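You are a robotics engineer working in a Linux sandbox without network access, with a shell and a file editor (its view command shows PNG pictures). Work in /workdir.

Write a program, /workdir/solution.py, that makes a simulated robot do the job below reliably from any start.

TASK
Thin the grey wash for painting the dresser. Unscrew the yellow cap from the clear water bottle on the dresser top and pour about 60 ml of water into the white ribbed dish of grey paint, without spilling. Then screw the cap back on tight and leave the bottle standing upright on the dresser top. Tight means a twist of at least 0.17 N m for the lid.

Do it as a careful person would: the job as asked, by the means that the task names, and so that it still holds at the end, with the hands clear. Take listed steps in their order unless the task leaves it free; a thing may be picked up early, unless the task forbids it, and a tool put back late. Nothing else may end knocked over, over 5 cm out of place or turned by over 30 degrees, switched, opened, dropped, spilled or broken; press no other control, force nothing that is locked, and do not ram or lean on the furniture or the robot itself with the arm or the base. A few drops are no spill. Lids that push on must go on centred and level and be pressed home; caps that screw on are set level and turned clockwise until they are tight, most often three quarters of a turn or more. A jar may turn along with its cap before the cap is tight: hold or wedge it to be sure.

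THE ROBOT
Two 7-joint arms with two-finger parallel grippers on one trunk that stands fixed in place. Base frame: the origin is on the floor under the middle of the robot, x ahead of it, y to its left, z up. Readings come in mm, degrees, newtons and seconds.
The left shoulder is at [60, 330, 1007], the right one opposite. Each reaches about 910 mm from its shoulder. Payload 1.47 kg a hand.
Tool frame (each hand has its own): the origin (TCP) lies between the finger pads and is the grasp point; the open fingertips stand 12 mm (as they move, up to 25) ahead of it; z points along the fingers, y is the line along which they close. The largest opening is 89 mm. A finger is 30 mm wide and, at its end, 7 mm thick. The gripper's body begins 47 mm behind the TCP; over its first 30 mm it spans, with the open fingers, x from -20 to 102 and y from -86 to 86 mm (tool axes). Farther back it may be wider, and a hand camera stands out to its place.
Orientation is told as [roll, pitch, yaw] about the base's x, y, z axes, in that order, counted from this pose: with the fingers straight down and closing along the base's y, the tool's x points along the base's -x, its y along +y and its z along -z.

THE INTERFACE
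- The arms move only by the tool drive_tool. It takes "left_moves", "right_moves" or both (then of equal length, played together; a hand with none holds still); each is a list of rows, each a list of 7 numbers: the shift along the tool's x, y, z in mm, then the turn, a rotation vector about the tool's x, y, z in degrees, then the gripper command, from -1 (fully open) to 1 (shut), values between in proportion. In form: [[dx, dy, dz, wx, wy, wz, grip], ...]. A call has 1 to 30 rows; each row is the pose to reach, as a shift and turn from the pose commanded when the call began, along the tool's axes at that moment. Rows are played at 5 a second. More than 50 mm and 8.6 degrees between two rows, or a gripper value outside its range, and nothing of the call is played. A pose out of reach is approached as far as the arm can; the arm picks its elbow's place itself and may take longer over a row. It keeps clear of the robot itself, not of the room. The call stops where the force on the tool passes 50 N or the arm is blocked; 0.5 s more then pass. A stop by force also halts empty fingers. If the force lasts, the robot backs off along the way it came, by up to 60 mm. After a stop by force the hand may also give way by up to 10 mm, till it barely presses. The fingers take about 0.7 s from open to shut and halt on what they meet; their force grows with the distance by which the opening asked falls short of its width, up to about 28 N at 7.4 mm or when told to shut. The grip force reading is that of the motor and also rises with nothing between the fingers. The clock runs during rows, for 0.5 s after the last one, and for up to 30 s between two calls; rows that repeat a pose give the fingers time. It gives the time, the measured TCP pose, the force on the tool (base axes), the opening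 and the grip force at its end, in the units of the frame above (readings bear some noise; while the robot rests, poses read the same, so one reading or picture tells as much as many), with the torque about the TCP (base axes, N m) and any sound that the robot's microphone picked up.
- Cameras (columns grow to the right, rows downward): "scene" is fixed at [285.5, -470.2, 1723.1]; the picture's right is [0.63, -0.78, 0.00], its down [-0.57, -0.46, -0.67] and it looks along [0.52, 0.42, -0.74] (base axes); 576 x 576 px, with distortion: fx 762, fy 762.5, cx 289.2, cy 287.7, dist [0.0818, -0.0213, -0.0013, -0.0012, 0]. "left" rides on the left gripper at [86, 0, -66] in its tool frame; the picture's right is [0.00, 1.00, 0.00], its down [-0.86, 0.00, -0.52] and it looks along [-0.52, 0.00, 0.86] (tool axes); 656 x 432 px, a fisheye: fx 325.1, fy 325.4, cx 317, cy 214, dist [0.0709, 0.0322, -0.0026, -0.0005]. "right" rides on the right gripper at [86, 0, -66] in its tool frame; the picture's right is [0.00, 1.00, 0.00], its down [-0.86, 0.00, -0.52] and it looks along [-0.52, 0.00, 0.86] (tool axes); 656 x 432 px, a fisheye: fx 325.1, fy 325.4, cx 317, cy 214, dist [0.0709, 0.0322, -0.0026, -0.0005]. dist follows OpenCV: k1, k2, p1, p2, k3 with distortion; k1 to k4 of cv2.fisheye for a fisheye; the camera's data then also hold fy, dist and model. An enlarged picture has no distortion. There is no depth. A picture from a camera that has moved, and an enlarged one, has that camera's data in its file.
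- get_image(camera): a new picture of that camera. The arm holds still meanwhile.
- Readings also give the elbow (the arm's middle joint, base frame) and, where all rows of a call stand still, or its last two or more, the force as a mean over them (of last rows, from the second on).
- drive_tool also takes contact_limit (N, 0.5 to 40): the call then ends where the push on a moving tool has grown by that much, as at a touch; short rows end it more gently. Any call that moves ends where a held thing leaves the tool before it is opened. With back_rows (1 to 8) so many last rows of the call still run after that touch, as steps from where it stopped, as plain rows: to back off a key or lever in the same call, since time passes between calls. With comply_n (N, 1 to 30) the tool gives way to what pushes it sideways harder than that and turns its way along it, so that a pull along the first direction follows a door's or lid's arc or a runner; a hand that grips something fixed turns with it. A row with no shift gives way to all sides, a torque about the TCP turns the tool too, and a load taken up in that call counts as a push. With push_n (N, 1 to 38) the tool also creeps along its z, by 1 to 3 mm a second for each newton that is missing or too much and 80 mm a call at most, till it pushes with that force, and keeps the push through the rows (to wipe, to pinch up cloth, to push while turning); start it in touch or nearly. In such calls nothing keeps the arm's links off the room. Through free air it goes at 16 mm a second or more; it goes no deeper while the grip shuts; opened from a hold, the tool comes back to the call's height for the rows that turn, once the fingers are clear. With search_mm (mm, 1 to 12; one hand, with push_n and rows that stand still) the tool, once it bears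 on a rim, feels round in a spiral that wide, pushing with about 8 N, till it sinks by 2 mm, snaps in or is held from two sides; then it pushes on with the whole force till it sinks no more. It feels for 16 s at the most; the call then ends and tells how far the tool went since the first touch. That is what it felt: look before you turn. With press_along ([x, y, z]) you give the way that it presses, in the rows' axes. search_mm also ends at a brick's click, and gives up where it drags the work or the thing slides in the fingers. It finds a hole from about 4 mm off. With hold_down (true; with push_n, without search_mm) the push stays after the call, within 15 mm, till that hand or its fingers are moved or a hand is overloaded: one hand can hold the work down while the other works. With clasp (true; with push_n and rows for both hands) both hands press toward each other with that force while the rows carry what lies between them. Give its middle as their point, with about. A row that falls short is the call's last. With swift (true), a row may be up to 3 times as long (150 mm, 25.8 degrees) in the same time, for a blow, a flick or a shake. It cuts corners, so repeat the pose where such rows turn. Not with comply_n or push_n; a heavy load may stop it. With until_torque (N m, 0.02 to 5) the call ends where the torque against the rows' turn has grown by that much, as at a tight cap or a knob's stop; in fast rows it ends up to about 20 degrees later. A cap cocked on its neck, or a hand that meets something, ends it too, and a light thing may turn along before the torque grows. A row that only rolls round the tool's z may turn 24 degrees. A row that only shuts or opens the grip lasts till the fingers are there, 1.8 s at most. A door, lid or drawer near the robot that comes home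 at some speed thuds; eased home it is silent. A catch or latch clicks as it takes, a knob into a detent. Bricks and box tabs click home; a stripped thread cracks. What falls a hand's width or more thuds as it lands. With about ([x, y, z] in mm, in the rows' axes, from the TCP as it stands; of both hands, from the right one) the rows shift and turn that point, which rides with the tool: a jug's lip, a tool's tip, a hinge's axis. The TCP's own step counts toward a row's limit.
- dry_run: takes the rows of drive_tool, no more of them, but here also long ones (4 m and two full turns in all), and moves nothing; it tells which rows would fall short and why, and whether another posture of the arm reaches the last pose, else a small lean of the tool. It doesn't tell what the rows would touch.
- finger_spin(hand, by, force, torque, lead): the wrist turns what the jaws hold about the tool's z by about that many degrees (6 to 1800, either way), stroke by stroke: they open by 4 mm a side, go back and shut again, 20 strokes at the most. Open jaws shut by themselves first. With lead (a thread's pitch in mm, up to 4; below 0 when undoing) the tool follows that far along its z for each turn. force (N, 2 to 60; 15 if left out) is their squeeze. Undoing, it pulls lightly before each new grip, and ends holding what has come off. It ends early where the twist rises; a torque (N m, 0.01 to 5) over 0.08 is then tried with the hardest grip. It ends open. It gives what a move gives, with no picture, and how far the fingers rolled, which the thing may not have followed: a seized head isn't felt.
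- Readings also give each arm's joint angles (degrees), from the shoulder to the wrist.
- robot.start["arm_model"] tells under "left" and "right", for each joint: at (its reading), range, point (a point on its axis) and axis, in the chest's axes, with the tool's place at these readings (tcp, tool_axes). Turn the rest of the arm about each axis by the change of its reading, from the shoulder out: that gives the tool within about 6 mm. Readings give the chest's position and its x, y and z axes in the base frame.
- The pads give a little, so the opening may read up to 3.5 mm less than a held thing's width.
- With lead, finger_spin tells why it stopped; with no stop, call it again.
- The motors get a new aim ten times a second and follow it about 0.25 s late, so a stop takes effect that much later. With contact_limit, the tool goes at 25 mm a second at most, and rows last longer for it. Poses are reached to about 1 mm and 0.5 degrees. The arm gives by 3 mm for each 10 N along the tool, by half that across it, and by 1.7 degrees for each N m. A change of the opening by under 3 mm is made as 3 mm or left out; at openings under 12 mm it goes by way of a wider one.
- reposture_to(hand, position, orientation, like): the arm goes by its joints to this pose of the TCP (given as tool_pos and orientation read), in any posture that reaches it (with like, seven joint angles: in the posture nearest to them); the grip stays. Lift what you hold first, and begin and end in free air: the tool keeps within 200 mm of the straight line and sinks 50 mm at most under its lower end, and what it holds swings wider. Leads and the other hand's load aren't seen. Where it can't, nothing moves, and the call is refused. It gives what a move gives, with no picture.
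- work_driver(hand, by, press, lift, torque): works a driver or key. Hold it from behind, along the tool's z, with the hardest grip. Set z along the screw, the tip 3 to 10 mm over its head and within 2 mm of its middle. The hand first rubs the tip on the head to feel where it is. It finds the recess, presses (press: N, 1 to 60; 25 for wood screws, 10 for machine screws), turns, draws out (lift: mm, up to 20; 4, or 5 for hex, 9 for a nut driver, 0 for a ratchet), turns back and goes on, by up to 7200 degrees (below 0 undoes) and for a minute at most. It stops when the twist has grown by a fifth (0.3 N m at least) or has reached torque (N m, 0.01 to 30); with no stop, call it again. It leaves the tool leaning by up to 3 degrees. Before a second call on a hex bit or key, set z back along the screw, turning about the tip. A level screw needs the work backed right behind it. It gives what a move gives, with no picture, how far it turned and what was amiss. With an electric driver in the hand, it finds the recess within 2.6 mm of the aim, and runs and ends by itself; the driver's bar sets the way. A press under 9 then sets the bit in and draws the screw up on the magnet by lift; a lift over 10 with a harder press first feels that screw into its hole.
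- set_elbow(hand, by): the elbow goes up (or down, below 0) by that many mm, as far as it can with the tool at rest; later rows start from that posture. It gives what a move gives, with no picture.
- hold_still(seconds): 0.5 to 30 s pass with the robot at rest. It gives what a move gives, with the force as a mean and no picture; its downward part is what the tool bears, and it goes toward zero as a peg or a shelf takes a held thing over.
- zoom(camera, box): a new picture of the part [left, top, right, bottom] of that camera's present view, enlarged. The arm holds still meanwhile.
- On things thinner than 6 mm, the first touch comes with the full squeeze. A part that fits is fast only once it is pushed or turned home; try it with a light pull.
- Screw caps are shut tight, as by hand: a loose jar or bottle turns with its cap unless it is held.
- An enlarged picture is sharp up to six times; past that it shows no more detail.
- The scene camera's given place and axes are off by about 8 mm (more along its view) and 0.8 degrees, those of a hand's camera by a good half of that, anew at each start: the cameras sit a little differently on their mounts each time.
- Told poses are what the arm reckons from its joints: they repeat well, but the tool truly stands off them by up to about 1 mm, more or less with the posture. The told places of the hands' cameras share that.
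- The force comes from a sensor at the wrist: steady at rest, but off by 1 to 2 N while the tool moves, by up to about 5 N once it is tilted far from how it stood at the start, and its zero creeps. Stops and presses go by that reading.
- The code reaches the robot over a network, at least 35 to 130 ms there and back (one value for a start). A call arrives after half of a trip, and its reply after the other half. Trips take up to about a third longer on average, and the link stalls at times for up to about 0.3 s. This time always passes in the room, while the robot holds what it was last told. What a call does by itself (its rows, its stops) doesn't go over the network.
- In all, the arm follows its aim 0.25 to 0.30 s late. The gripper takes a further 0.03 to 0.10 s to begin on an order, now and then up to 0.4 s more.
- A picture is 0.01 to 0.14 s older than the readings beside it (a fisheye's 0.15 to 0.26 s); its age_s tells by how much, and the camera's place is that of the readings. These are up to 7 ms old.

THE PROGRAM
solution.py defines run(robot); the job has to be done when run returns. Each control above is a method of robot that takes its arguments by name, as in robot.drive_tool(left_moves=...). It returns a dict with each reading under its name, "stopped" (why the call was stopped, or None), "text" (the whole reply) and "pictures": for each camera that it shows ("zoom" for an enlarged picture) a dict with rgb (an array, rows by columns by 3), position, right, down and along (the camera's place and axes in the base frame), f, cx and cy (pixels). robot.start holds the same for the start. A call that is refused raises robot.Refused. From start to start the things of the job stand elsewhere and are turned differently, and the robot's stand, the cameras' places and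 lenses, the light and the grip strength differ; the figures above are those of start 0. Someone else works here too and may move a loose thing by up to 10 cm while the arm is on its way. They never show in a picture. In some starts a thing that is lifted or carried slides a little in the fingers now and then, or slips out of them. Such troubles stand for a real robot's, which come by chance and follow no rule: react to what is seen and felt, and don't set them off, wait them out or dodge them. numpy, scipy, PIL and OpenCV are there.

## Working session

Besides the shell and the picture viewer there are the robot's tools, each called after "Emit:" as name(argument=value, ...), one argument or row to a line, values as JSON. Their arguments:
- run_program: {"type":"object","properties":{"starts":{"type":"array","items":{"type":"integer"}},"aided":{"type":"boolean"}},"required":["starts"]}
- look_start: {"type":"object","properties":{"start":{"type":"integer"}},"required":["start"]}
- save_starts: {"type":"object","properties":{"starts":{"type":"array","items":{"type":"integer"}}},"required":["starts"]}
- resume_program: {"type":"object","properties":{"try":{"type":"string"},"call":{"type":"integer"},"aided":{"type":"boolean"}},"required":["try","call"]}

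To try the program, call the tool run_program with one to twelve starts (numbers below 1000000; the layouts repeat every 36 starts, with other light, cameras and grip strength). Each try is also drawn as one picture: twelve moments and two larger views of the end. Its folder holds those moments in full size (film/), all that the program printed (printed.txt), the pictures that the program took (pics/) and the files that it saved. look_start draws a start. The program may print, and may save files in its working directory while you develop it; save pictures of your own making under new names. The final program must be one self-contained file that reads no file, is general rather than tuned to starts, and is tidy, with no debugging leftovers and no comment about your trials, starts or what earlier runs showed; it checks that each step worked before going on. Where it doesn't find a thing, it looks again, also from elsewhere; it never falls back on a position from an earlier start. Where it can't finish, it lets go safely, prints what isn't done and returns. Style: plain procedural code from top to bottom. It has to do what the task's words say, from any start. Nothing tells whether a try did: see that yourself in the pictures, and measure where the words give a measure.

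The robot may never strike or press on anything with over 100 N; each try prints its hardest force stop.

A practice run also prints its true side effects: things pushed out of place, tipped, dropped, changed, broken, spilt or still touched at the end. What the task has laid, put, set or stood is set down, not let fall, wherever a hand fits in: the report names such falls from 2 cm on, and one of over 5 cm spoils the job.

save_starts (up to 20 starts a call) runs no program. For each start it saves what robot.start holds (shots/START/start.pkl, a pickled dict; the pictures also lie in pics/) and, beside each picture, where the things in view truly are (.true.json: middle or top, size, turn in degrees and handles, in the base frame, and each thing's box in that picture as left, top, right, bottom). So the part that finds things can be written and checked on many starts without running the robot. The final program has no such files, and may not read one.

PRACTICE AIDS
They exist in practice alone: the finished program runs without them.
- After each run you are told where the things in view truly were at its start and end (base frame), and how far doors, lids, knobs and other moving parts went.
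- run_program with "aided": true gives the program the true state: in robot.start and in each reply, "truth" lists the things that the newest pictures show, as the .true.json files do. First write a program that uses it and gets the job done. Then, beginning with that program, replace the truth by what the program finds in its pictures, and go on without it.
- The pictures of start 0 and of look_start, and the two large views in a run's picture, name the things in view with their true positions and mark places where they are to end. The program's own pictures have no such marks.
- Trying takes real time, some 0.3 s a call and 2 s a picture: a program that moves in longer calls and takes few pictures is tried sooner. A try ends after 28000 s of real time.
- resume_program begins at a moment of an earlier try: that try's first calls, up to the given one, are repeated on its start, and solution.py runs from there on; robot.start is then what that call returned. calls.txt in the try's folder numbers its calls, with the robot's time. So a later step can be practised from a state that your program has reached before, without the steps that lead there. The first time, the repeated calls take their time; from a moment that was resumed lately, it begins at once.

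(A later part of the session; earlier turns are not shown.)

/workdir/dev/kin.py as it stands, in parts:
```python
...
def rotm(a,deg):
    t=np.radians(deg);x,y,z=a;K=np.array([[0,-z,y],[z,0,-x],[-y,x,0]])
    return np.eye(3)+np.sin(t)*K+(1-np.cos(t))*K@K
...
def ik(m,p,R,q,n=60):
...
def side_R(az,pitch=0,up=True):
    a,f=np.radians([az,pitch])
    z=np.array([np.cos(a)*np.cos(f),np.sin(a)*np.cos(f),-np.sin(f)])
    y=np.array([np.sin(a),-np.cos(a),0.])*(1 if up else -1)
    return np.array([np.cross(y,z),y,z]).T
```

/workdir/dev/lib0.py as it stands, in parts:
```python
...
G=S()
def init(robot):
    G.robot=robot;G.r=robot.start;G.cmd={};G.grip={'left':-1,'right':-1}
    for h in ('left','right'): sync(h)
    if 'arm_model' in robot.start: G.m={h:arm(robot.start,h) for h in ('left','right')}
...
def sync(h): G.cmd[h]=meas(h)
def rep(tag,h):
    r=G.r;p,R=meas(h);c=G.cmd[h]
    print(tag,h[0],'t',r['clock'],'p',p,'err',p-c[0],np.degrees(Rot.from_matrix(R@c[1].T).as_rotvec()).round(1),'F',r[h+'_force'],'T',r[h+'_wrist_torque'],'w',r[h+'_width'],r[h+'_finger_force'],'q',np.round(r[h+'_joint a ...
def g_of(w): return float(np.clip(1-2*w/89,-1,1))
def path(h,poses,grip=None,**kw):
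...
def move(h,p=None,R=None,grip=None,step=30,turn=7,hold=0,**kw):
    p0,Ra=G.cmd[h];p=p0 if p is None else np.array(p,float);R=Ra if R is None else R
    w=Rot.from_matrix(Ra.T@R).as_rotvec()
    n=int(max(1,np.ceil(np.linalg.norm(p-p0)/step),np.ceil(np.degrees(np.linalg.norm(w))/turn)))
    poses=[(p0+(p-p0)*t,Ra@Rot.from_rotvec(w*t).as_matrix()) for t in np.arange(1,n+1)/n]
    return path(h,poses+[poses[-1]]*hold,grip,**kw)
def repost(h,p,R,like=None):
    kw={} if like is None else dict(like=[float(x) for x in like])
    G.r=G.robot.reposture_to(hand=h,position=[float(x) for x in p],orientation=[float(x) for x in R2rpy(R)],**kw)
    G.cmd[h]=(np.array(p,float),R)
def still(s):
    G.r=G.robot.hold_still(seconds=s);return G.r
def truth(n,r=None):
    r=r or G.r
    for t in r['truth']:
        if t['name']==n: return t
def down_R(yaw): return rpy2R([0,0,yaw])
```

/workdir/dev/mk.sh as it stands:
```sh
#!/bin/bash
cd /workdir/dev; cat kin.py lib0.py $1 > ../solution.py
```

```bash
cd /workdir/runs/003_start34; ls . pics film; head -c 7500 printed.txt | grep -v -E "^(right_|chest|left_(tool|ori|wid|fing|elb))"; head -12 calls.txt | cut -c1-200
```

```text
.:
calls.txt
film
film.png
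pics
printed.txt
solution.py

film:
00_0s.png
01_5s.png
02_16s.png
03_22s.png
04_29s.png
05_37s.png
06_48s.png
07_59s.png
08_69s.png
09_80s.png
10_141s.png
11_146s.png

pics:
000_left.json
000_left.png
000_right.json
000_right.png
000_scene.json
000_scene.png
006_left.json
006_left.png
007_zoom.json
007_zoom.png
044_left.json
044_left.png
[{'name': 'water bottle', 'centre': [598.0, 130.0, 964.0], 'size': [64.0, 64.0, 203.0], 'yaw': -51.0, 'tilt': 0, 'foot_top_z': [863.0, 1066.0]}, {'name': 'paint dish', 'centre': [761.0, 22.0, 888.0], 'size': [100.0, 98.0, 50.0], 'yaw': 44.0, 'tilt': 0, 'foot_top_z': [863.0, 913.0]}, {'name': 'lid', 'centre': [598.0, 130.0, 1063.0], 'size': [32.0, 32.0, 13.0], 'yaw': -51.0, 'tilt': 0, 'foot_top_z': [1056.0, 1069.0]}, {'name': 'paint brush', 'centre': [560.0, -130.0, 871.0], 'size': [220.0, 51.0, 17.0], 'yaw': -90.0, 'tilt': 0, 'foot_top_z': [863.0, 880.0], 'handles': [[560.0, -66.0, 871.0]]}]
[   2.07   -3.98  -18.2   147.47  104.77   77.97 -145.47] True
every row is in reach
away r t 2.0 p [ 407.5 -265.8 1196.6] err [-0.9 -0.2 -0.2] [ 0.2  0.  -0. ] F [0.3, -0.1, -0.1] T [0.0, 0.03, 0.0] w 88.9 0.0 q [   6  -19    3   98    1  101 -171] 
clock: 2.0
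left_force: [0.5, -0.2, -0.3]
left_wrist_torque: [0.03, 0.07, 0.0]
left_joint angles: [63.9, -23.8, -23.6, 93.8, -9.8, 107.8, -141.0]
right joints allow a turn about the tool's z of: [360.0, -10.0]
rep l t 5.1 p [ 523.6  237.  1009.6] err [ 0.16  0.51 -0.4 ] [0. 0. 0.] F [-0.8, -0.5, -0.1] T [-0.09, 0.04, 0.11] w 88.9 0.0 q [   8   -4  -24  148  105   78 -146] 
clock: 5.1
left_force: [-0.8, -0.5, -0.1]
left_wrist_torque: [-0.09, 0.04, 0.11]
left_joint angles: [7.5, -4.1, -23.6, 147.5, 104.8, 77.5, -145.6]
pre l t 6.1 p [523.4 236.7 970.4] err [-0.04  0.21  0.4 ] [ 0.  -0.   0.4] F [-0.4, -0.5, 0.3] T [-0.06, 0.06, 0.06] w 88.9 0.0 q [   7    3  -24  147  107   82 -152] 
dict_keys(['stopped', 'text', 'taken', 'truth', 'pictures']) [{'name': 'water bottle', 'centre': [598.0, 130.0, 964.0], 'size': [64.0, 64.0, 203.0], 'yaw': -51.0, 'tilt': 0, 'foot_top_z': [863.0, 1066.0]}, {'name': 'paint dish', 'centre': [761.0, 22.0, 888.0], 'size': [100.0, 98.0, 50.0], 'yaw': 44.0, 'tilt': 0, 'foot_top_z': [863.0, 913.0]}, {'name': 'lid', 'centre': [598.0, 130.0, 1063.0], 'size': [32.0, 32.0, 13.0], 'yaw': -51.0, 'tilt': 0, 'foot_top_z': [1056.0, 1069.0]}, {'name': 'long drawer', 'centre': [592.0, 50.0, 692.0], 'handles': [[407.0, 397.0, 720.0], [407.0, -296.0, 720.0]], 'moves': 'slides', 'axis': [-1.0, 0.0, 0.0], 'now': 0.0, 'shut_open': [0.0, 300.0]}, {'name': 'paint brush', 'centre': [560.0, -130.0, 871.0], 'size': [220.0, 51.0, 17.0], 'yaw': -90.0, 'tilt': 0, 'foot_top_z': [863.0, 880.0], 'handles': [[560.0, -66.0, 871.0]]}, {'name': 'dinner candle', 'centre': [740.0, 534.0, 1089.0], 'size': [22.0, 22.0, 192.0], 'yaw': -90.0, 'tilt': 0, 'foot_top_z': [993.0, 1185.0]}, {'name': 'wooden candle block', 'centre': [717.0, 600.0, 948.0], 'size': [238.0, 68.0, 170.0], 'yaw': -71.0, 'tilt':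 0, 'foot_top_z': [863.0, 1033.0]}, {'name': 'keepsake box lid', 'centre': [764.0, -362.0, 945.0], 'handles': [[706.0, -362.0, 944.0]], 'moves': 'turns', 'axis': [0.0, 1.0, 0.0], 'pivot': [816.0, -362.0, 938.0], 'now': -0.0, 'shut_open': [0.0, 100.0]}]
at l t 7.8 p [598.3 130.2 969.3] err [ 0.3  0.2 -0.7] [ 0.   0.  -0.1] F [-0.2, 0.2, 0.1] T [-0.07, 0.05, -0.01] w 88.9 0.0 q [  10   13   -8  134  124   72 -152] 
shut l t 9.2 p [598.  130.3 970.1] err [0.  0.3 0.1] [-0.  -0.   0.2] F [-0.4, -0.1, 0.0] T [-0.13, 0.01, 0.03] w 60.3 27.8 q [  11   13   -8  134  124   72 -152] 
shut l t 10.4 p [598.  130.3 970.1] err [0.  0.3 0.1] [ 0.  -0.   0.3] F [-0.4, 0.0, -0.1] T [-0.13, 0.01, 0.01] w 60.3 27.3 q [  11   13   -8  134  124   72 -152] 
clock: 10.4
left_force: [-0.4, 0.0, -0.1]
left_mean force: [-0.41, -0.03, -0.18]
left_wrist_torque: [-0.13, 0.01, 0.01]
left_joint angles: [10.6, 12.7, -8.0, 134.3, 123.9, 71.7, -152.1]
left joints allow a turn about the tool's z of: [20.0, -330.0]
still l t 11.9 p [598.  130.3 970.1] err [0.  0.3 0.1] [-0.  -0.   0.2] F [-0.4, -0.1, -0.2] T [-0.14, 0.01, 0.01] w 60.3 27.9 q [  11   13   -8  134  124   72 -152] 
still l t 13.4 p [598.  130.3 970.1] err [0.  0.3 0.1] [-0.  -0.   0.2] F [-0.5, -0.1, -0.3] T [-0.14, 0.01, 0.03] w 60.3 27.7 q [  11   13   -8  134  124   72 -152] 
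still l t 15.0 p [598.  130.3 970.1] err [0.  0.3 0.1] [-0.  -0.   0.3] F [-0.4, -0.1, -0.1] T [-0.13, 0.02, 0.0] w 60.3 27.2 q [  11   13   -8  134  124   72 -152] 
clock: 15.0
left_force: [-0.4, -0.1, -0.1]
left_mean force: [-0.43, -0.05, -0.24]
left_wrist_torque: [-0.13, 0.02, 0.0]
left_joint angles: [10.6, 12.7, -8.0, 134.3, 123.9, 71.7, -152.1]
lift l t 15.9 p [597.4 130.  989.6] err [-0.6  0.  -0.4] [ 0.  -0.   0.1] F [-0.2, -0.1, -2.8] T [-0.05, 0.06, -0.01] w 60.3 27.2 q [  11   10   -8  134  123   70 -150] 
0.5 17.0 [-0.4, 0.2, -2.8] [-0.04, 0.07, -0.01] [0.0, 0.0, -0.1]
0.5 18.0 [-0.3, 0.0, -2.8] [-0.05, 0.06, 0.01] [0.3, 0.2, 0.1]
0.5 19.1 [-0.1, -0.1, -2.7] [-0.04, 0.07, -0.01] [-0.1, 0.0, 0.1]
1 20.6 [-0.3, 0.0, -2.8] [-0.05, 0.07, -0.01] [0.1, 0.3, 0.0]
1 22.1 [-0.2, 0.1, -2.9] [-0.05, 0.06, -0.02] [0.2, 0.1, 0.1]
1 23.7 [-0.
1 0.1 s dry_run
2 2.0 s drive_tool
3 5.1 s reposture_to
4 6.1 s drive_tool
5 6.1 s get_image
6 6.2 s zoom
7 7.8 s drive_tool
8 9.2 s drive_tool
9 10.4 s drive_tool
10 11.9 s hold_still
11 13.4 s hold_still
12 15.0 s hold_still
```

View /workdir/runs/003_start34/film.png

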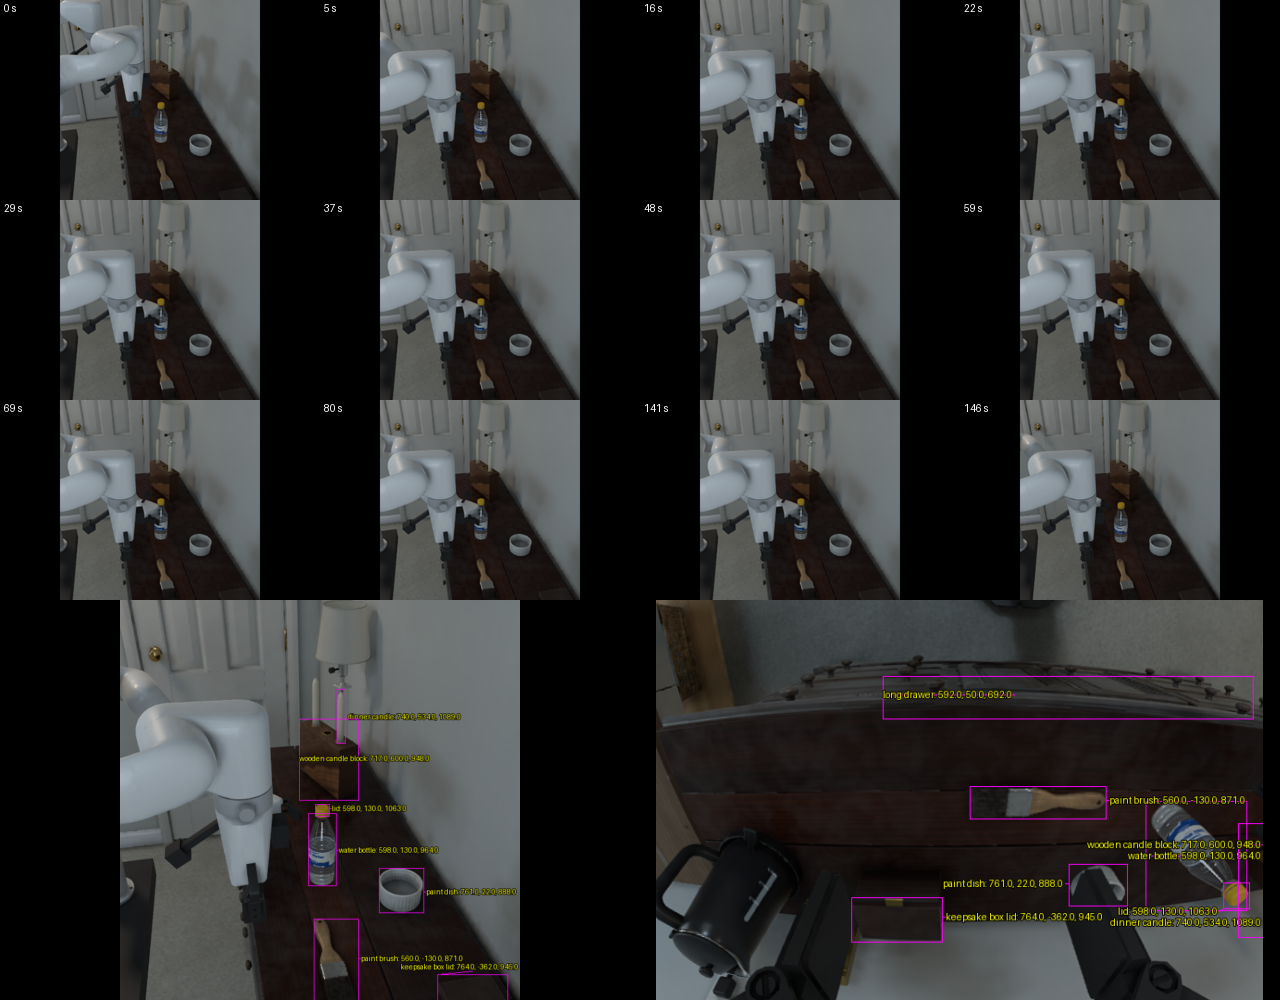

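```bash
cd /workdir/runs/003_start34; cat pics/007_zoom.json; python3 -c "
import cv2,numpy as np
a=[cv2.imread('pics/'+n+'.png') for n in ['006_left','044_left','007_zoom']]
print([x.shape for x in a])
l=np.vstack(a[:2]);z=cv2.resize(a[2],None,fx=864/a[2].shape[0],fy=864/a[2].shape[0])
cv2.imwrite('/workdir/pics/v.png',(255*(np.hstack([l,z])/255.)**.7).astype(np.uint8))"
```

```text
{"position": [388.5, -857.0, 1707.2], "right": [0.9773, -0.2119, 0.0], "down": [-0.111, -0.5121, -0.8517], "along": [0.1805, 0.8324, -0.524], "f": 2200.0, "cx": 285.5, "cy": 166.2, "age_s": 0.051}[(432, 656, 3), (432, 656, 3), (576, 576, 3)]
```

View /workdir/pics/v.png

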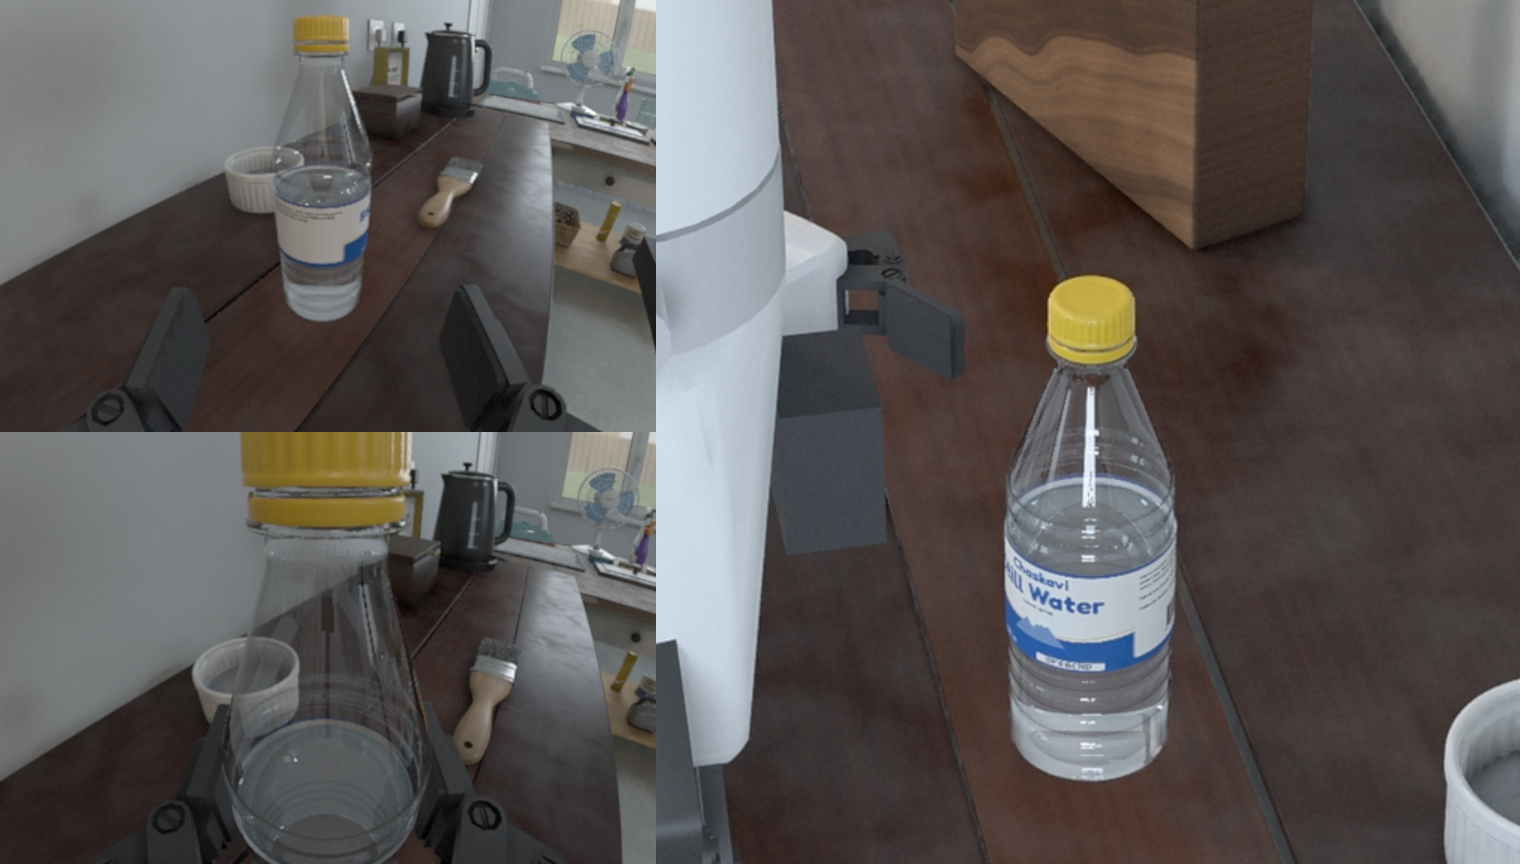

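```bash
cd /workdir/dev; cat >> lib0.py <<'E'
def pic(c): return G.robot.get_image(camera=c)['pictures'][c]
def mf(h): return np.array(G.r[h+'_mean force'])
def tail(): return ' | '.join(l for l in G.r['text'].split('\n') if not l.startswith(('left_','right_','chest','clock')))
E
cat > e2.py <<'E'
def run(robot):
    init(robot)
    b=np.array(truth('water bottle')['centre']);d=np.array(truth('paint dish')['centre']);h='left';c='right'
    R=side_R(-55);p=np.array([b[0],b[1],972.]);pre=p-R[:,2]*130
    q,ok=ik(G.m[h],pre+[0,0,40],R,[10,5,-10,145,123,74,-153])
    move('right',G.cmd['right'][0]+[-50,-200,0])
    repost(h,pre+[0,0,40],R,q)
    move(h,pre);move(h,p);move(h,grip=1,hold=2);rep('shut',h)
    move(h,p+[0,0,15],step=10)
    w=np.array([520,40,972.]);R=side_R(-60)
    move(h,w+[0,0,15],R,step=15);rep('work',h)
    move(h,w+[0,0,-5],step=3,contact_limit=3);rep('down',h)
    Rc=down_R(120)
    top=np.array([520,40,1063.])
    print(robot.dry_run(right_moves=[[*(G.cmd[c][1].T@(top+[0,0,40]-G.cmd[c][0])),0,0,-120,0]])['text'])
    move(c,top+[-40,-60,60],Rc,grip=g_of(50));rep('near',c)
    move(c,top+[0,0,35]);rep('over',c);pic(c);pic(h)
    move(c,top+[0,0,3],step=10,hold=2);rep('at',c);pic(c)
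    move(c,grip=1,hold=3);rep('shut',c);print(mf(c),mf(h))
    G.r=robot.finger_spin(hand=c,by=-900,force=25,lead=-3);rep('spun',c);print(tail());sync(c);G.grip[c]=1
    pic(h);pic(c)
    move(c,G.cmd[c][0]+[0,0,25],step=3,contact_limit=6);rep('up',c);print(tail())
    pic(h);pic(c);G.r=robot.hold_still(seconds=1);print(pic('scene').keys())
E
./mk.sh e2.py
```

```text
(no output)
```

Emit:
run_program(
  starts=[34],
  aided=true,
)

```text
start 34: the program ran to its end; ended at 30 s after 24 calls; force stops 0; side effects: water is still touched; picture: runs/004_start34/film.png
truly, at the start (base frame, mm): water bottle middle [598.0, 130.0, 964.0], turned -51.0 degrees; paint dish middle [761.0, 22.0, 888.0], turned 44.0 degrees; lid middle [598.0, 130.0, 1063.0], turned -51.0 degrees; paint brush middle [560.0, -130.0, 871.0], turned -90.0 degrees
truly, at the end (base frame, mm): water bottle middle [520.0, 40.0, 965.0], turned -52.0 degrees; paint dish middle [761.0, 22.0, 888.0], turned 44.0 degrees; lid middle [519.0, 40.0, 1063.0], turned -52.0 degrees; paint brush middle [560.0, -130.0, 871.0], turned -90.0 degrees; keepsake box lid middle [764.0, -362.0, 945.0], turned to -0.0 degrees (shut 0.0, open 100.0)
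truly, parts that move: keepsake box lid turns from 0 (shut) to 100 (open) degrees: -0 at the start, -0 to -0 on the way, -0 at the end; long drawer slides from 0 (shut) to 300 (open) mm: 0 at the start, 0 to 0 on the way, 0 at the end
shut l t 9.2 p [598.2 130.2 972.2] err [0.2 0.2 0.2] [-0.  -0.   0.3] F [-0.6, -0.2, 0.1] T [-0.09, 0.01, 0.02] w 60.3 27.7 q [  10   12   -8  134  124   72 -152] 
work l t 12.3 p [519.6  40.1 986.6] err [-0.4  0.1 -0.4] [0.  0.  0.1] F [-0.2, -0.3, -3.3] T [-0.11, 0.03, 0.01] w 60.1 26.9 q [  18    3   -1  143  132   66 -155] 
down l t 14.2 p [520.1  39.9 973.2] err [0. 0. 0.] [0. 0. 0.] F [0.3, -0.2, -0.3] T [-0.03, 0.08, -0.05] w 60.1 26.7 q [  17    5   -1  143  132   68 -157] stopped in row 7 (left hand): the force on the tool changed by as much as was asked; the commanded pose now lies on the row's line, as far along as the tool got
right hand would fall short: row 1 (row 1: joint 1, 7 at its end (1 is at the shoulder); short by 133.0 mm and 47.0 degrees; another posture of the arm reaches the last pose)
near r t 17.9 p [ 454.  -108.  1149.6] err [-26.  -88.   26.6] [  0.2   0.  -42.6] F [0.1, 0.3, 0.1] T [-0.03, 0.01, 0.0] w 49.9 0.0 q [ 175  -82  -28   82  -89  152 -175] 
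over r t 19.4 p [ 454.2 -106.7 1148.1] err [ -65.8 -146.7   50.1] [  0.2   0.  -42.6] F [-0.2, 0.2, 0.0] T [-0.03, -0.04, 0.0] w 49.9 0.0 q [ 175  -82  -28   82  -89  152 -175] 
at r t 21.3 p [ 454.2 -107.  1116.1] err [ -65.8 -147.    50.1] [  0.2   0.  -42.5] F [0.5, 0.3, -0.1] T [-0.04, 0.06, 0.0] w 49.9 0.1 q [ 169  -85  -34   89  -83  146 -174] 
shut r t 23.1 p [ 454.3 -107.  1116.1] err [ -65.7 -147.    50.1] [  0.2   0.  -42.6] F [0.3, 0.1, -0.2] T [-0.01, 0.04, 0.0] w 0.0 21.2 q [ 169  -85  -34   89  -83  146 -174] 
[ 0.26  0.12 -0.09] [-0.29 -0.03 -1.43]
spun r t 25.4 p [ 454.3 -107.  1116.1] err [ -65.7 -147.    50.1] [  0.2   0.  -42.6] F [0.1, 0.0, -0.1] T [0.0, 0.01, 0.0] w 0.0 21.5 q [ 169  -85  -34   89  -83  146 -174] the jaws are shut, and hold nothing
fingers rolled: 0.0 | strokes: 0 | stopped: the jaws are shut, and hold nothing
up r t 27.8 p [ 454.8 -106.5 1141.2] err [0.5 0.5 0.1] [0. 0. 0.] F [0.3, -0.3, -0.2] T [0.05, 0.03, 0.0] w 0.0 21.3 q [ 169  -80  -34   84  -83  146 -176] 
right joints allow a turn about the tool's z of: [360.0, 0.0]
dict_keys(['position', 'right', 'down', 'along', 'f', 'cx', 'cy', 'fy', 'dist', 'model', 'age_s', 'rgb'])
```

```bash
cd /workdir/dev; python3 - <<'E'
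s=open('e2.py').read()
s=s.replace("""    print(robot.dry_run(right_moves=[[*(G.cmd[c][1].T@(top+[0,0,40]-G.cmd[c][0])),0,0,-120,0]])['text'])
    move(c,top+[-40,-60,60],Rc,grip=g_of(50));rep('near',c)
""","""    q,ok=ik(G.m[c],top+[-80,-120,80],Rc,[30,10,0,90,0,90,99]);print(q,ok)
    repost(c,top+[-80,-120,80],Rc,q);rep('rep',c)
    move(c,top+[-20,-30,45],Rc,grip=g_of(50));rep('near',c)
""")
open('e2.py','w').write(s)
E
./mk.sh e2.py
```

```text
(no output)
```

Emit:
run_program(
  starts=[34],
  aided=true,
)

```text
start 34: the program ran to its end; ended at 49 s after 24 calls; force stops 0; side effects: water is still touched; water/cap is still touched; picture: runs/005_start34/film.png
truly, at the start (base frame, mm): water bottle middle [598.0, 130.0, 964.0], turned -51.0 degrees; paint dish middle [761.0, 22.0, 888.0], turned 44.0 degrees; lid middle [598.0, 130.0, 1063.0], turned -51.0 degrees; paint brush middle [560.0, -130.0, 871.0], turned -90.0 degrees
truly, at the end (base frame, mm): water bottle middle [520.0, 40.0, 965.0], turned -54.0 degrees; paint dish middle [761.0, 22.0, 888.0], turned 44.0 degrees; lid middle [520.0, 40.0, 1096.0], turned -142.0 degrees; paint brush middle [560.0, -130.0, 871.0], turned -90.0 degrees; long drawer middle [592.0, 50.0, 692.0], slid to 0.0 (shut 0.0, open 300.0)
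truly, parts that move: keepsake box lid turns from 0 (shut) to 100 (open) degrees: -0 at the start, -0 to -0 on the way, -0 at the end; long drawer slides from 0 (shut) to 300 (open) mm: 0 at the start, 0 to 0 on the way, 0 at the end
shut l t 9.2 p [598.2 130.2 972.2] err [0.2 0.2 0.2] [-0.  -0.   0.3] F [-0.6, -0.2, 0.1] T [-0.09, 0.01, 0.02] w 60.3 27.7 q [  10   12   -8  134  124   72 -152] 
work l t 12.8 p [519.5  39.6 987. ] err [-0.5 -0.4  0. ] [ 0.  -0.  -0.1] F [0.3, -0.2, -2.6] T [-0.15, 0.04, -0.07] w 60.3 27.6 q [  18    3   -1  143  131   66 -155] 
down l t 13.9 p [520.   40.  986.9] err [0. 0. 0.] [0. 0. 0.] F [-0.2, -0.4, -0.5] T [-0.14, 0.1, -0.03] w 60.3 27.2 q [  18    3   -1  143  131   66 -155] stopped in row 2 (left hand): the force on the tool changed by as much as was asked; the commanded pose now lies on the row's line, as far along as the tool got
[31.47 -2.73  1.83 91.06  0.08 91.65 93.27] True
rep r t 19.8 p [ 440.1  -79.8 1143.3] err [0.1 0.2 0.3] [0.  0.  0.2] F [0.0, -0.1, 0.0] T [0.02, 0.0, 0.01] w 88.9 0.1 q [18 -3 15 91  1 92 93] 
near r t 21.9 p [ 500.3    9.1 1109.1] err [ 0.3 -0.9  1.1] [0.  0.  0.2] F [0.3, -0.1, 0.2] T [0.02, 0.04, 0.0] w 49.9 0.0 q [ 24  18  18  71  -6  92 101] 
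over r t 23.0 p [ 519.8   39.5 1098.7] err [-0.2 -0.5  0.7] [-0.1  0.1  0.2] F [0.2, 0.1, 0.0] T [-0.02, 0.03, 0.0] w 49.9 0.0 q [ 28  27  18  60  -8  94 103] 
at r t 25.8 p [ 520.2   40.3 1066.7] err [0.2 0.3 0.7] [0.  0.  0.2] F [0.1, -0.2, -0.1] T [0.03, 0.0, -0.01] w 49.9 0.0 q [ 27  25  18  68  -7  88 103] 
shut r t 27.6 p [ 520.    40.3 1066.8] err [0.  0.3 0.8] [-0.1  0.1  0.2] F [-0.5, -0.6, 0.6] T [-0.05, 0.14, -0.02] w 31.2 27.9 q [ 27  25  18  68  -7  88 103] 
[-0.36 -0.45  0.35] [ 0.03  0.1  -0.31]
spun r t 44.6 p [ 519.5   40.7 1074.3] err [-0.5  0.7  8.3] [  0.2   0.3 -89.4] F [0.0, 0.0, -0.2] T [0.01, 0.0, -0.01] w 31.2 28.4 q [   5   34   55   66  -27   93 -157] it has come off its thread and is still held
fingers rolled: -271.0 | strokes: 3 | stopped: it has come off its thread and is still held
up r t 47.1 p [ 519.4   40.6 1098.9] err [-0.1 -0.1 -0.4] [-0.1  0.1  0. ] F [0.0, -0.1, -0.4] T [0.01, -0.01, 0.0] w 31.2 27.8 q [   8   35   54   59  -28   98 -158] 
right joints allow a turn about the tool's z of: [350.0, -20.0]
dict_keys(['position', 'right', 'down', 'along', 'f', 'cx', 'cy', 'fy', 'dist', 'model', 'age_s', 'rgb'])
```

```bash
cd /workdir/runs/005_start34; ls pics | grep png; cat calls.txt | tail -14; cat > /workdir/dev/mont.py <<'E'
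import sys,cv2,numpy as np
cols=int(sys.argv[1]);W=int(sys.argv[2]);ims=[]
for f in sys.argv[3:]:
    a=cv2.imread(f);H=W*432//656;s=min(W/a.shape[1],H/a.shape[0]);a=cv2.resize(a,None,fx=s,fy=s,interpolation=cv2.INTER_AREA)
    b=np.zeros((H,W,3),np.uint8);b[:a.shape[0],:a.shape[1]]=(255*(a/255.)**.7).astype(np.uint8)[:H,:W]
    cv2.putText(b,f.split('/')[-1][:-4],(3,14),0,.45,(0,255,0));ims.append(b)
while len(ims)%cols: ims.append(ims[0]*0)
cv2.imwrite('/workdir/pics/v.png',np.vstack([np.hstack(ims[i:i+cols]) for i in range(0,len(ims),cols)]))
E
python3 /workdir/dev/mont.py 3 560 $(ls pics/*.png | grep -v 000_) film/11*
```

```text
000_left.png
000_right.png
000_scene.png
015_right.png
016_left.png
019_right.png
023_left.png
024_right.png
026_left.png
027_right.png
029_scene.png
11 23.0 s drive_tool
12 23.1 s get_image
13 23.1 s get_image
14 25.8 s drive_tool
15 25.9 s get_image
16 27.6 s drive_tool
17 44.6 s finger_spin
18 44.7 s get_image
19 44.8 s get_image
20 47.1 s drive_tool
21 47.1 s get_image
22 47.2 s get_image
23 48.8 s hold_still
24 48.8 s get_image
```

View /workdir/pics/v.png

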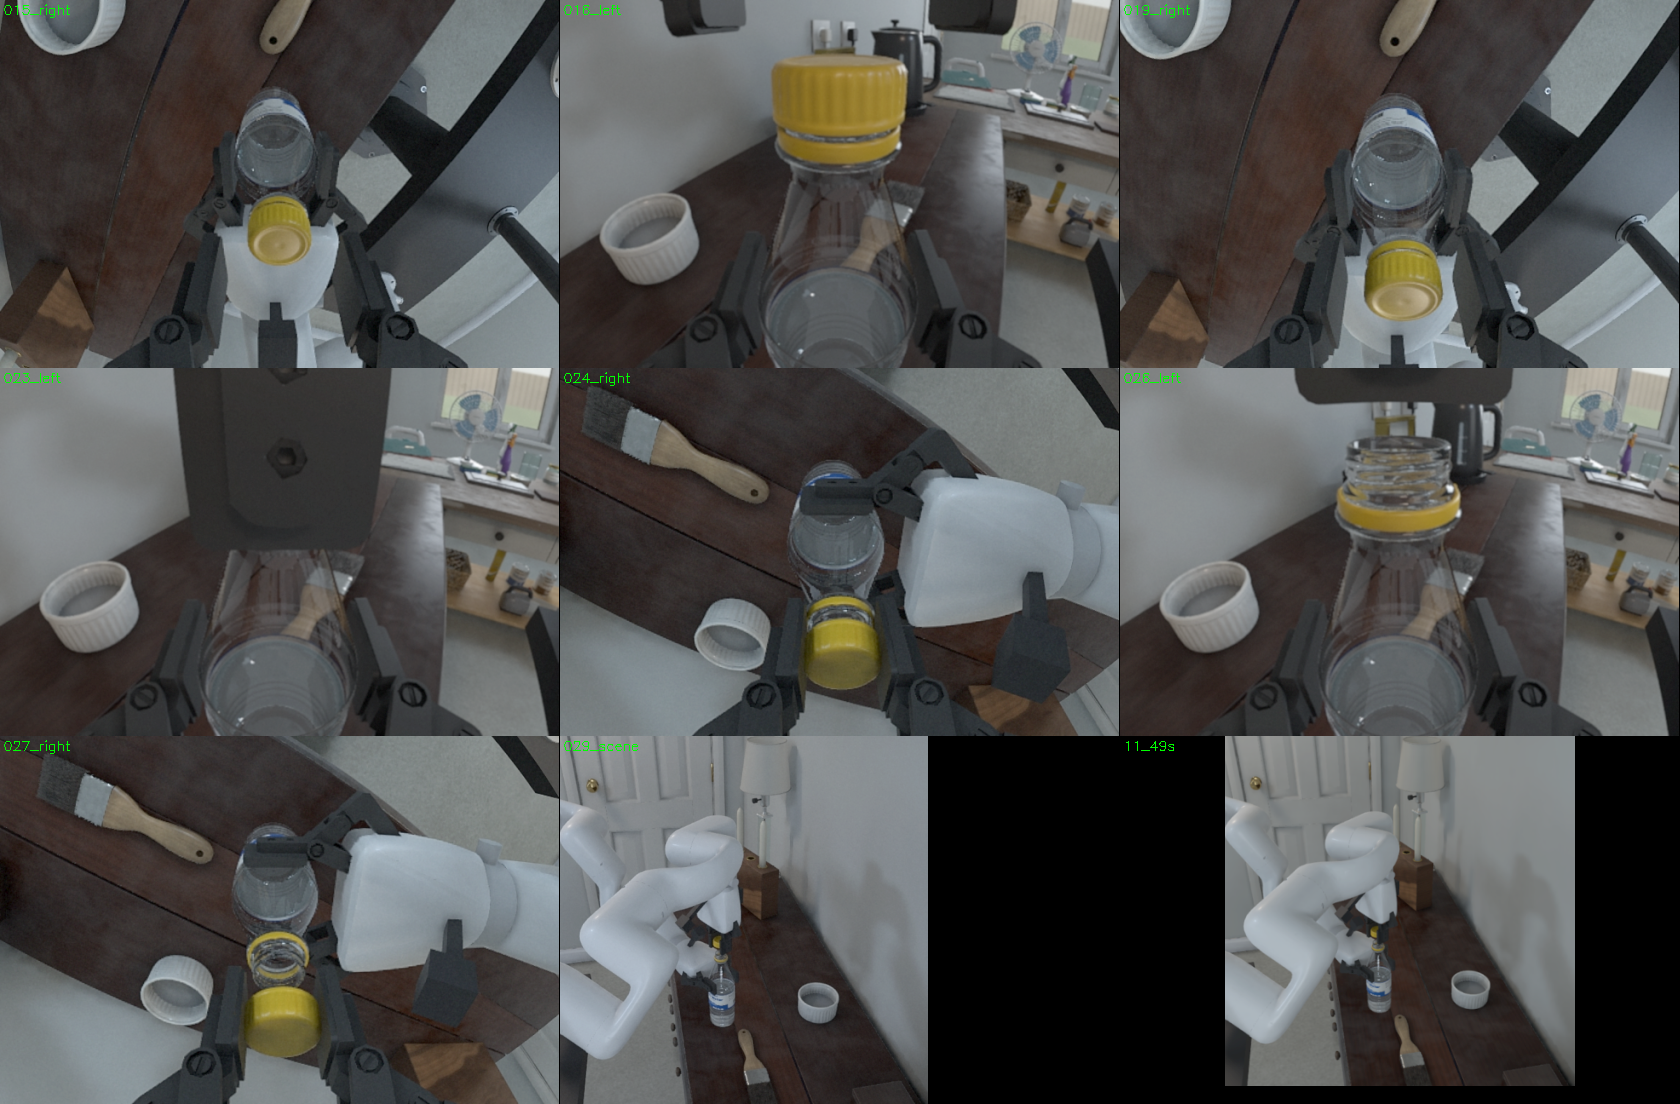

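```bash
cd /workdir/dev; cat > e3.py <<'E'
def run(robot):
    init(robot);h='left';c='right'
    G.r=robot.hold_still(seconds=.5);sync(h);sync(c);G.grip={h:1,c:1}
    move(c,G.cmd[c][0]+[-40,-200,30],step=15);rep('away',c)
    p,R=G.cmd[h];R=side_R(-60)
    def ws(n,s,tag):
        o=[]
        for k in range(n): still(s);o.append([G.r['clock'],*mf(h),*mf(c)])
        o=np.array(o);print(tag,'t',o[0,0],o[-1,0],'Fz',o[:,3].tolist(),'mean',o[:,1:4].mean(0),'other',o[:,6].tolist());return o
    move(h,p+[0,0,20],R,step=5);rep('lift',h)
    ws(10,.5,'0.5');ws(10,2,'2');ws(10,5,'5')
    lip=np.array([79,-11,0.]);u=-R[:,1];d=np.array([761,22,0.])
    def pose(th):
        Rt=R@rotm([0,0,1],-th);t=np.radians(th)
        z=max(955,885+203*np.cos(t)+21*np.sin(t),880+79*np.cos(t)+37*np.cos(t)+64*np.sin(t))
        L=d-u*(12+max(0,70-th)*1.5)+[0,0,z]
        return L-Rt@lip,Rt
    move(h,pose(0)[0],R,step=12);rep('over',h);ws(2,2,'0')
    for a in range(0,70,10):
        path(h,[pose(t) for t in np.linspace(a,a+10,4)[1:]]);ws(1,2,str(a+10))
    rep('70',h);pic(h)
    w0=mf(h)[2]
    for a in np.arange(71,100,1.):
        path(h,[pose(a)]*8);m=mf(h) if h+'_mean force' in G.r else G.r[h+'_force']
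        print(a,G.r['clock'],m,G.r[h+'_wrist_torque'],tail())
        if m[2]-w0>.25: break
    rep('pour',h)
    pic(h);robot.zoom(camera='scene',box=[250,300,450,500])
    ws(8,1,'flow');pic(h);robot.zoom(camera='scene',box=[250,300,450,500])
    path(h,[pose(t) for t in np.linspace(a,70,6)[1:]]);ws(3,2,'70')
    G.r=robot.get_image(camera='scene');print(G.r['truth'])
E
./mk.sh e3.py
```

```text
(no output)
```

Emit:
resume_program(
  try="005_start34",
  call=23,
  aided=true,
)

```text
start 34: the program ran to its end; ended at 235 s after 83 calls; force stops 0; side effects: water tipped; water is still touched; water/cap is still touched; picture: runs/006_start34/film.png
truly, at the start (base frame, mm): water bottle middle [598.0, 130.0, 964.0], turned -51.0 degrees; paint dish middle [761.0, 22.0, 888.0], turned 44.0 degrees; lid middle [598.0, 130.0, 1063.0], turned -51.0 degrees; paint brush middle [560.0, -130.0, 871.0], turned -90.0 degrees
truly, at the end (base frame, mm): water bottle middle [665.0, -33.0, 955.0], turned -58.0 degrees; paint dish middle [761.0, 22.0, 888.0], turned 44.0 degrees; lid middle [479.0, -160.0, 1128.0], turned -146.0 degrees; paint brush middle [560.0, -130.0, 871.0], turned -90.0 degrees; long drawer middle [592.0, 50.0, 692.0], slid to 0.0 (shut 0.0, open 300.0); keepsake box lid middle [764.0, -362.0, 945.0], turned to -0.0 degrees (shut 0.0, open 100.0); keepsake box middle [765.0, -362.0, 900.0], turned -90.0 degrees; lamp cord middle [886.0, 102.0, 608.0]
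truly, parts that move: keepsake box lid turns from 0 (shut) to 100 (open) degrees: -0 at the start, -0 to -0 on the way, -0 at the end; long drawer slides from 0 (shut) to 300 (open) mm: 0 at the start, 0 to 0 on the way, 0 at the end
7.6 [-0.07  0.2  -3.14] [-0.03, -0.11, -0.04] left joints allow a turn about the tool's z of: [110.0, -360.0]
79.0 199.8 [ 0.08  0.06 -2.94] [0.0, -0.1, -0.06] left joints allow a turn about the tool's z of: [110.0, -360.0]
80.0 201.9 [-0.1   0.15 -2.97] [0.0, -0.1, -0.02] left joints allow a turn about the tool's z of: [110.0, -360.0]
81.0 204.1 [-0.36  0.19 -3.11] [-0.02, -0.11, -0.01] left joints allow a turn about the tool's z of: [110.0, -360.0]
82.0 206.2 [ 0.19  0.03 -2.99] [-0.01, -0.09, -0.03] left joints allow a turn about the tool's z of: [110.0, -360.0]
83.0 208.4 [ 0.28  0.09 -2.86] [0.0, -0.07, -0.07] left joints allow a turn about the tool's z of: [110.0, -360.0]
84.0 210.6 [ 0.08  0.1  -3.17] [-0.06, -0.11, -0.03] left joints allow a turn about the tool's z of: [110.0, -360.0]
85.0 212.7 [ 0.09 -0.05 -2.63] [-0.01, -0.07, -0.04] left joints allow a turn about the tool's z of: [110.0, -360.0]
pour l t 212.7 p [682.1 -23.2 958.5] err [ 0.48  0.63 -0.57] [0.2 0.1 0. ] F [0.1, 0.0, -2.6] T [-0.01, -0.07, -0.04] w 60.3 27.8 q [ 10  33  10 104 128  56 -67] 
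flow t 214.4 225.2 Fz [-2.53, -2.46, -2.43, -2.39, -2.38, -2.38, -2.37, -2.38] mean [ 0.11 -0.03 -2.42] other [0.33, 0.32, 0.33, 0.34, 0.36, 0.33, 0.32, 0.33]
70 t 229.4 234.5 Fz [-2.52, -2.52, -2.49] mean [-0.16 -0.02 -2.51] other [0.34, 0.33, 0.32]
[{'name': 'water bottle', 'centre': [665.0, -33.0, 955.0], 'size': [64.0, 64.0, 203.0], 'yaw': -58.0, 'tilt': 70, 'foot_top_z': [887.0, 1023.0]}, {'name': 'paint dish', 'centre': [761.0, 22.0, 888.0], 'size': [100.0, 98.0, 50.0], 'yaw': 44.0, 'tilt': 0, 'foot_top_z': [863.0, 913.0]}, {'name': 'lid', 'centre': [479.0, -160.0, 1128.0], 'size': [32.0, 32.0, 13.0], 'yaw': -146.0, 'tilt': 1, 'foot_top_z': [1121.0, 1135.0]}, {'name': 'paint brush', 'centre': [560.0, -130.0, 871.0], 'size': [220.0, 51.0, 17.0], 'yaw': -90.0, 'tilt': 0, 'foot_top_z': [863.0, 880.0], 'handles': [[560.0, -66.0, 871.0]]}, {'name': 'long drawer', 'centre': [592.0, 50.0, 692.0], 'handles': [[407.0, 397.0, 720.0], [407.0, -296.0, 720.0]], 'moves': 'slides', 'axis': [-1.0, 0.0, 0.0], 'now': 0.0, 'shut_open': [0.0, 300.0]}, {'name': 'keepsake box lid', 'centre': [764.0, -362.0, 945.0], 'handles': [[706.0, -362.0, 944.0]], 'moves': 'turns', 'axis': [0.0, 1.0, 0.0], 'pivot': [816.0, -362.0, 938.0], 'now': -0.0, 'shut_open': [0.0, 100.0]}, {'name': 'keepsake box', 'centre': [765.0, -362.0, 900.0], 'size': [150.0, 100.0, 75.0], 'yaw': -90.0, 'tilt': 0, 'foot_top_z': [863.0, 938.0]}]
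```

```bash
cd /workdir/runs/006_start34; sed 's/left joints allow.*//' printed.txt | head -28 | cut -c1-260; python3 /workdir/dev/mont.py 3 560 $(ls pics/*.png | tail -6)
```

```text
away r t 53.3 p [ 479.1 -159.9 1129.1] err [-0.2 -0.4 -0.2] [0. 0. 0.] F [0.3, -0.3, 0.2] T [0.03, 0.04, 0.01] w 30.7 28.3 q [ -67   24  108   94  -22   94 -170] 
lift l t 54.6 p [ 519.7   39.6 1007. ] err [-0.2 -0.4  0.2] [ 0.   0.  -0.4] F [-0.1, 0.0, -3.2] T [-0.1, 0.03, -0.02] w 60.3 27.5 q [  18    0   -1  143  130   64 -152] 
0.5 t 55.7 65.1 Fz [-3.17, -3.18, -3.19, -3.19, -3.21, -3.23, -3.23, -3.22, -3.22, -3.22] mean [-0.29  0.21 -3.21] other [0.03, 0.02, 0.06, 0.03, 0.05, 0.05, 0.05, 0.04, 0.04, 0.1]
2 t 67.6 90.5 Fz [-3.22, -3.16, -3.14, -3.09, -3.07, -3.06, -3.05, -3.02, -3.01, -3.0] mean [-0.21  0.24 -3.08] other [0.04, 0.0, -0.02, -0.02, 0.01, 0.04, 0.03, 0.05, 0.04, 0.05]
5 t 96.0 145.9 Fz [-2.96, -2.95, -2.97, -2.99, -3.04, -3.05, -3.05, -3.03, -3.1, -3.08] mean [-0.16  0.17 -3.02] other [0.01, 0.04, 0.03, 0.06, 0.04, 0.04, 0.04, -0.01, -0.02, 0.01]
over l t 149.2 p [ 650.4  -42.1 1008.8] err [ 0.25 -0.1  -0.2 ] [0.  0.  0.1] F [-0.1, 0.2, -2.9] T [-0.09, 0.04, -0.03] w 60.3 27.0 q [  21   24    2  110  132   54 -148] 
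0 t 151.8 154.3 Fz [-2.96, -2.91] mean [-0.07  0.09 -2.94] other [-0.14, -0.1]
10 t 158.0 158.0 Fz [-3.1] mean [-0.15  0.07 -3.1 ] other [-0.1]
20 t 161.7 161.7 Fz [-2.93] mean [-0.02 -0.13 -2.93] other [-0.08]
30 t 165.4 165.4 Fz [-3.03] mean [-0.16  0.11 -3.03] other [-0.09]
40 t 169.1 169.1 Fz [-2.83] mean [-0.38 -0.06 -2.83] other [-0.09]
50 t 172.8 172.8 Fz [-2.84] mean [-0.42  0.01 -2.84] other [-0.07]
60 t 176.5 176.5 Fz [-2.72] mean [-0.02 -0.21 -2.72] other [-0.03]
70 t 180.2 180.2 Fz [-3.06] mean [-0.29  0.08 -3.06] other [0.09]
70 l t 180.2 p [683.3 -22.3 962.9] err [ 0.24  0.7  -0.23] [ 0.1 -0.1 -0. ] F [-0.3, 0.0, -3.1] T [-0.01, -0.12, 0.02] w 60.3 27.0 q [ 12  33   8 104 128  56 -81] 
71.0 182.4 [-0.4   0.03 -3.21] [-0.04, -0.13, 0.01] 
72.0 184.6 [-0.51  0.34 -2.99] [0.0, -0.11, 0.02] 
73.0 186.9 [-0.29  0.22 -3.24] [-0.04, -0.13, -0.03] 
74.0 189.0 [ 0.01  0.08 -3.21] [-0.03, -0.13, -0.04] 
75.0 191.2 [-0.02  0.08 -3.11] [-0.02, -0.12, -0.02] 
76.0 193.3 [-0.12  0.02 -2.93] [0.0, -0.1, -0.02] 
77.0 195.5 [-0.09 -0.07 -3.05] [-0.01, -0.11, -0.01] 
78.0 197.6 [-0.07  0.2  -3.14] [-0.03, -0.11, -0.04] 
79.0 199.8 [ 0.08  0.06 -2.94] [0.0, -0.1, -0.06] 
80.0 201.9 [-0.1   0.15 -2.97] [0.0, -0.1, -0.02] 
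81.0 204.1 [-0.36  0.19 -3.11] [-0.02, -0.11, -0.01] 
82.0 206.2 [ 0.19  0.03 -2.99] [-0.01, -0.09, -0.03] 
83.0 208.4 [ 0.28  0.09 -2.86] [0.0, -0.07, -0.07] 
```

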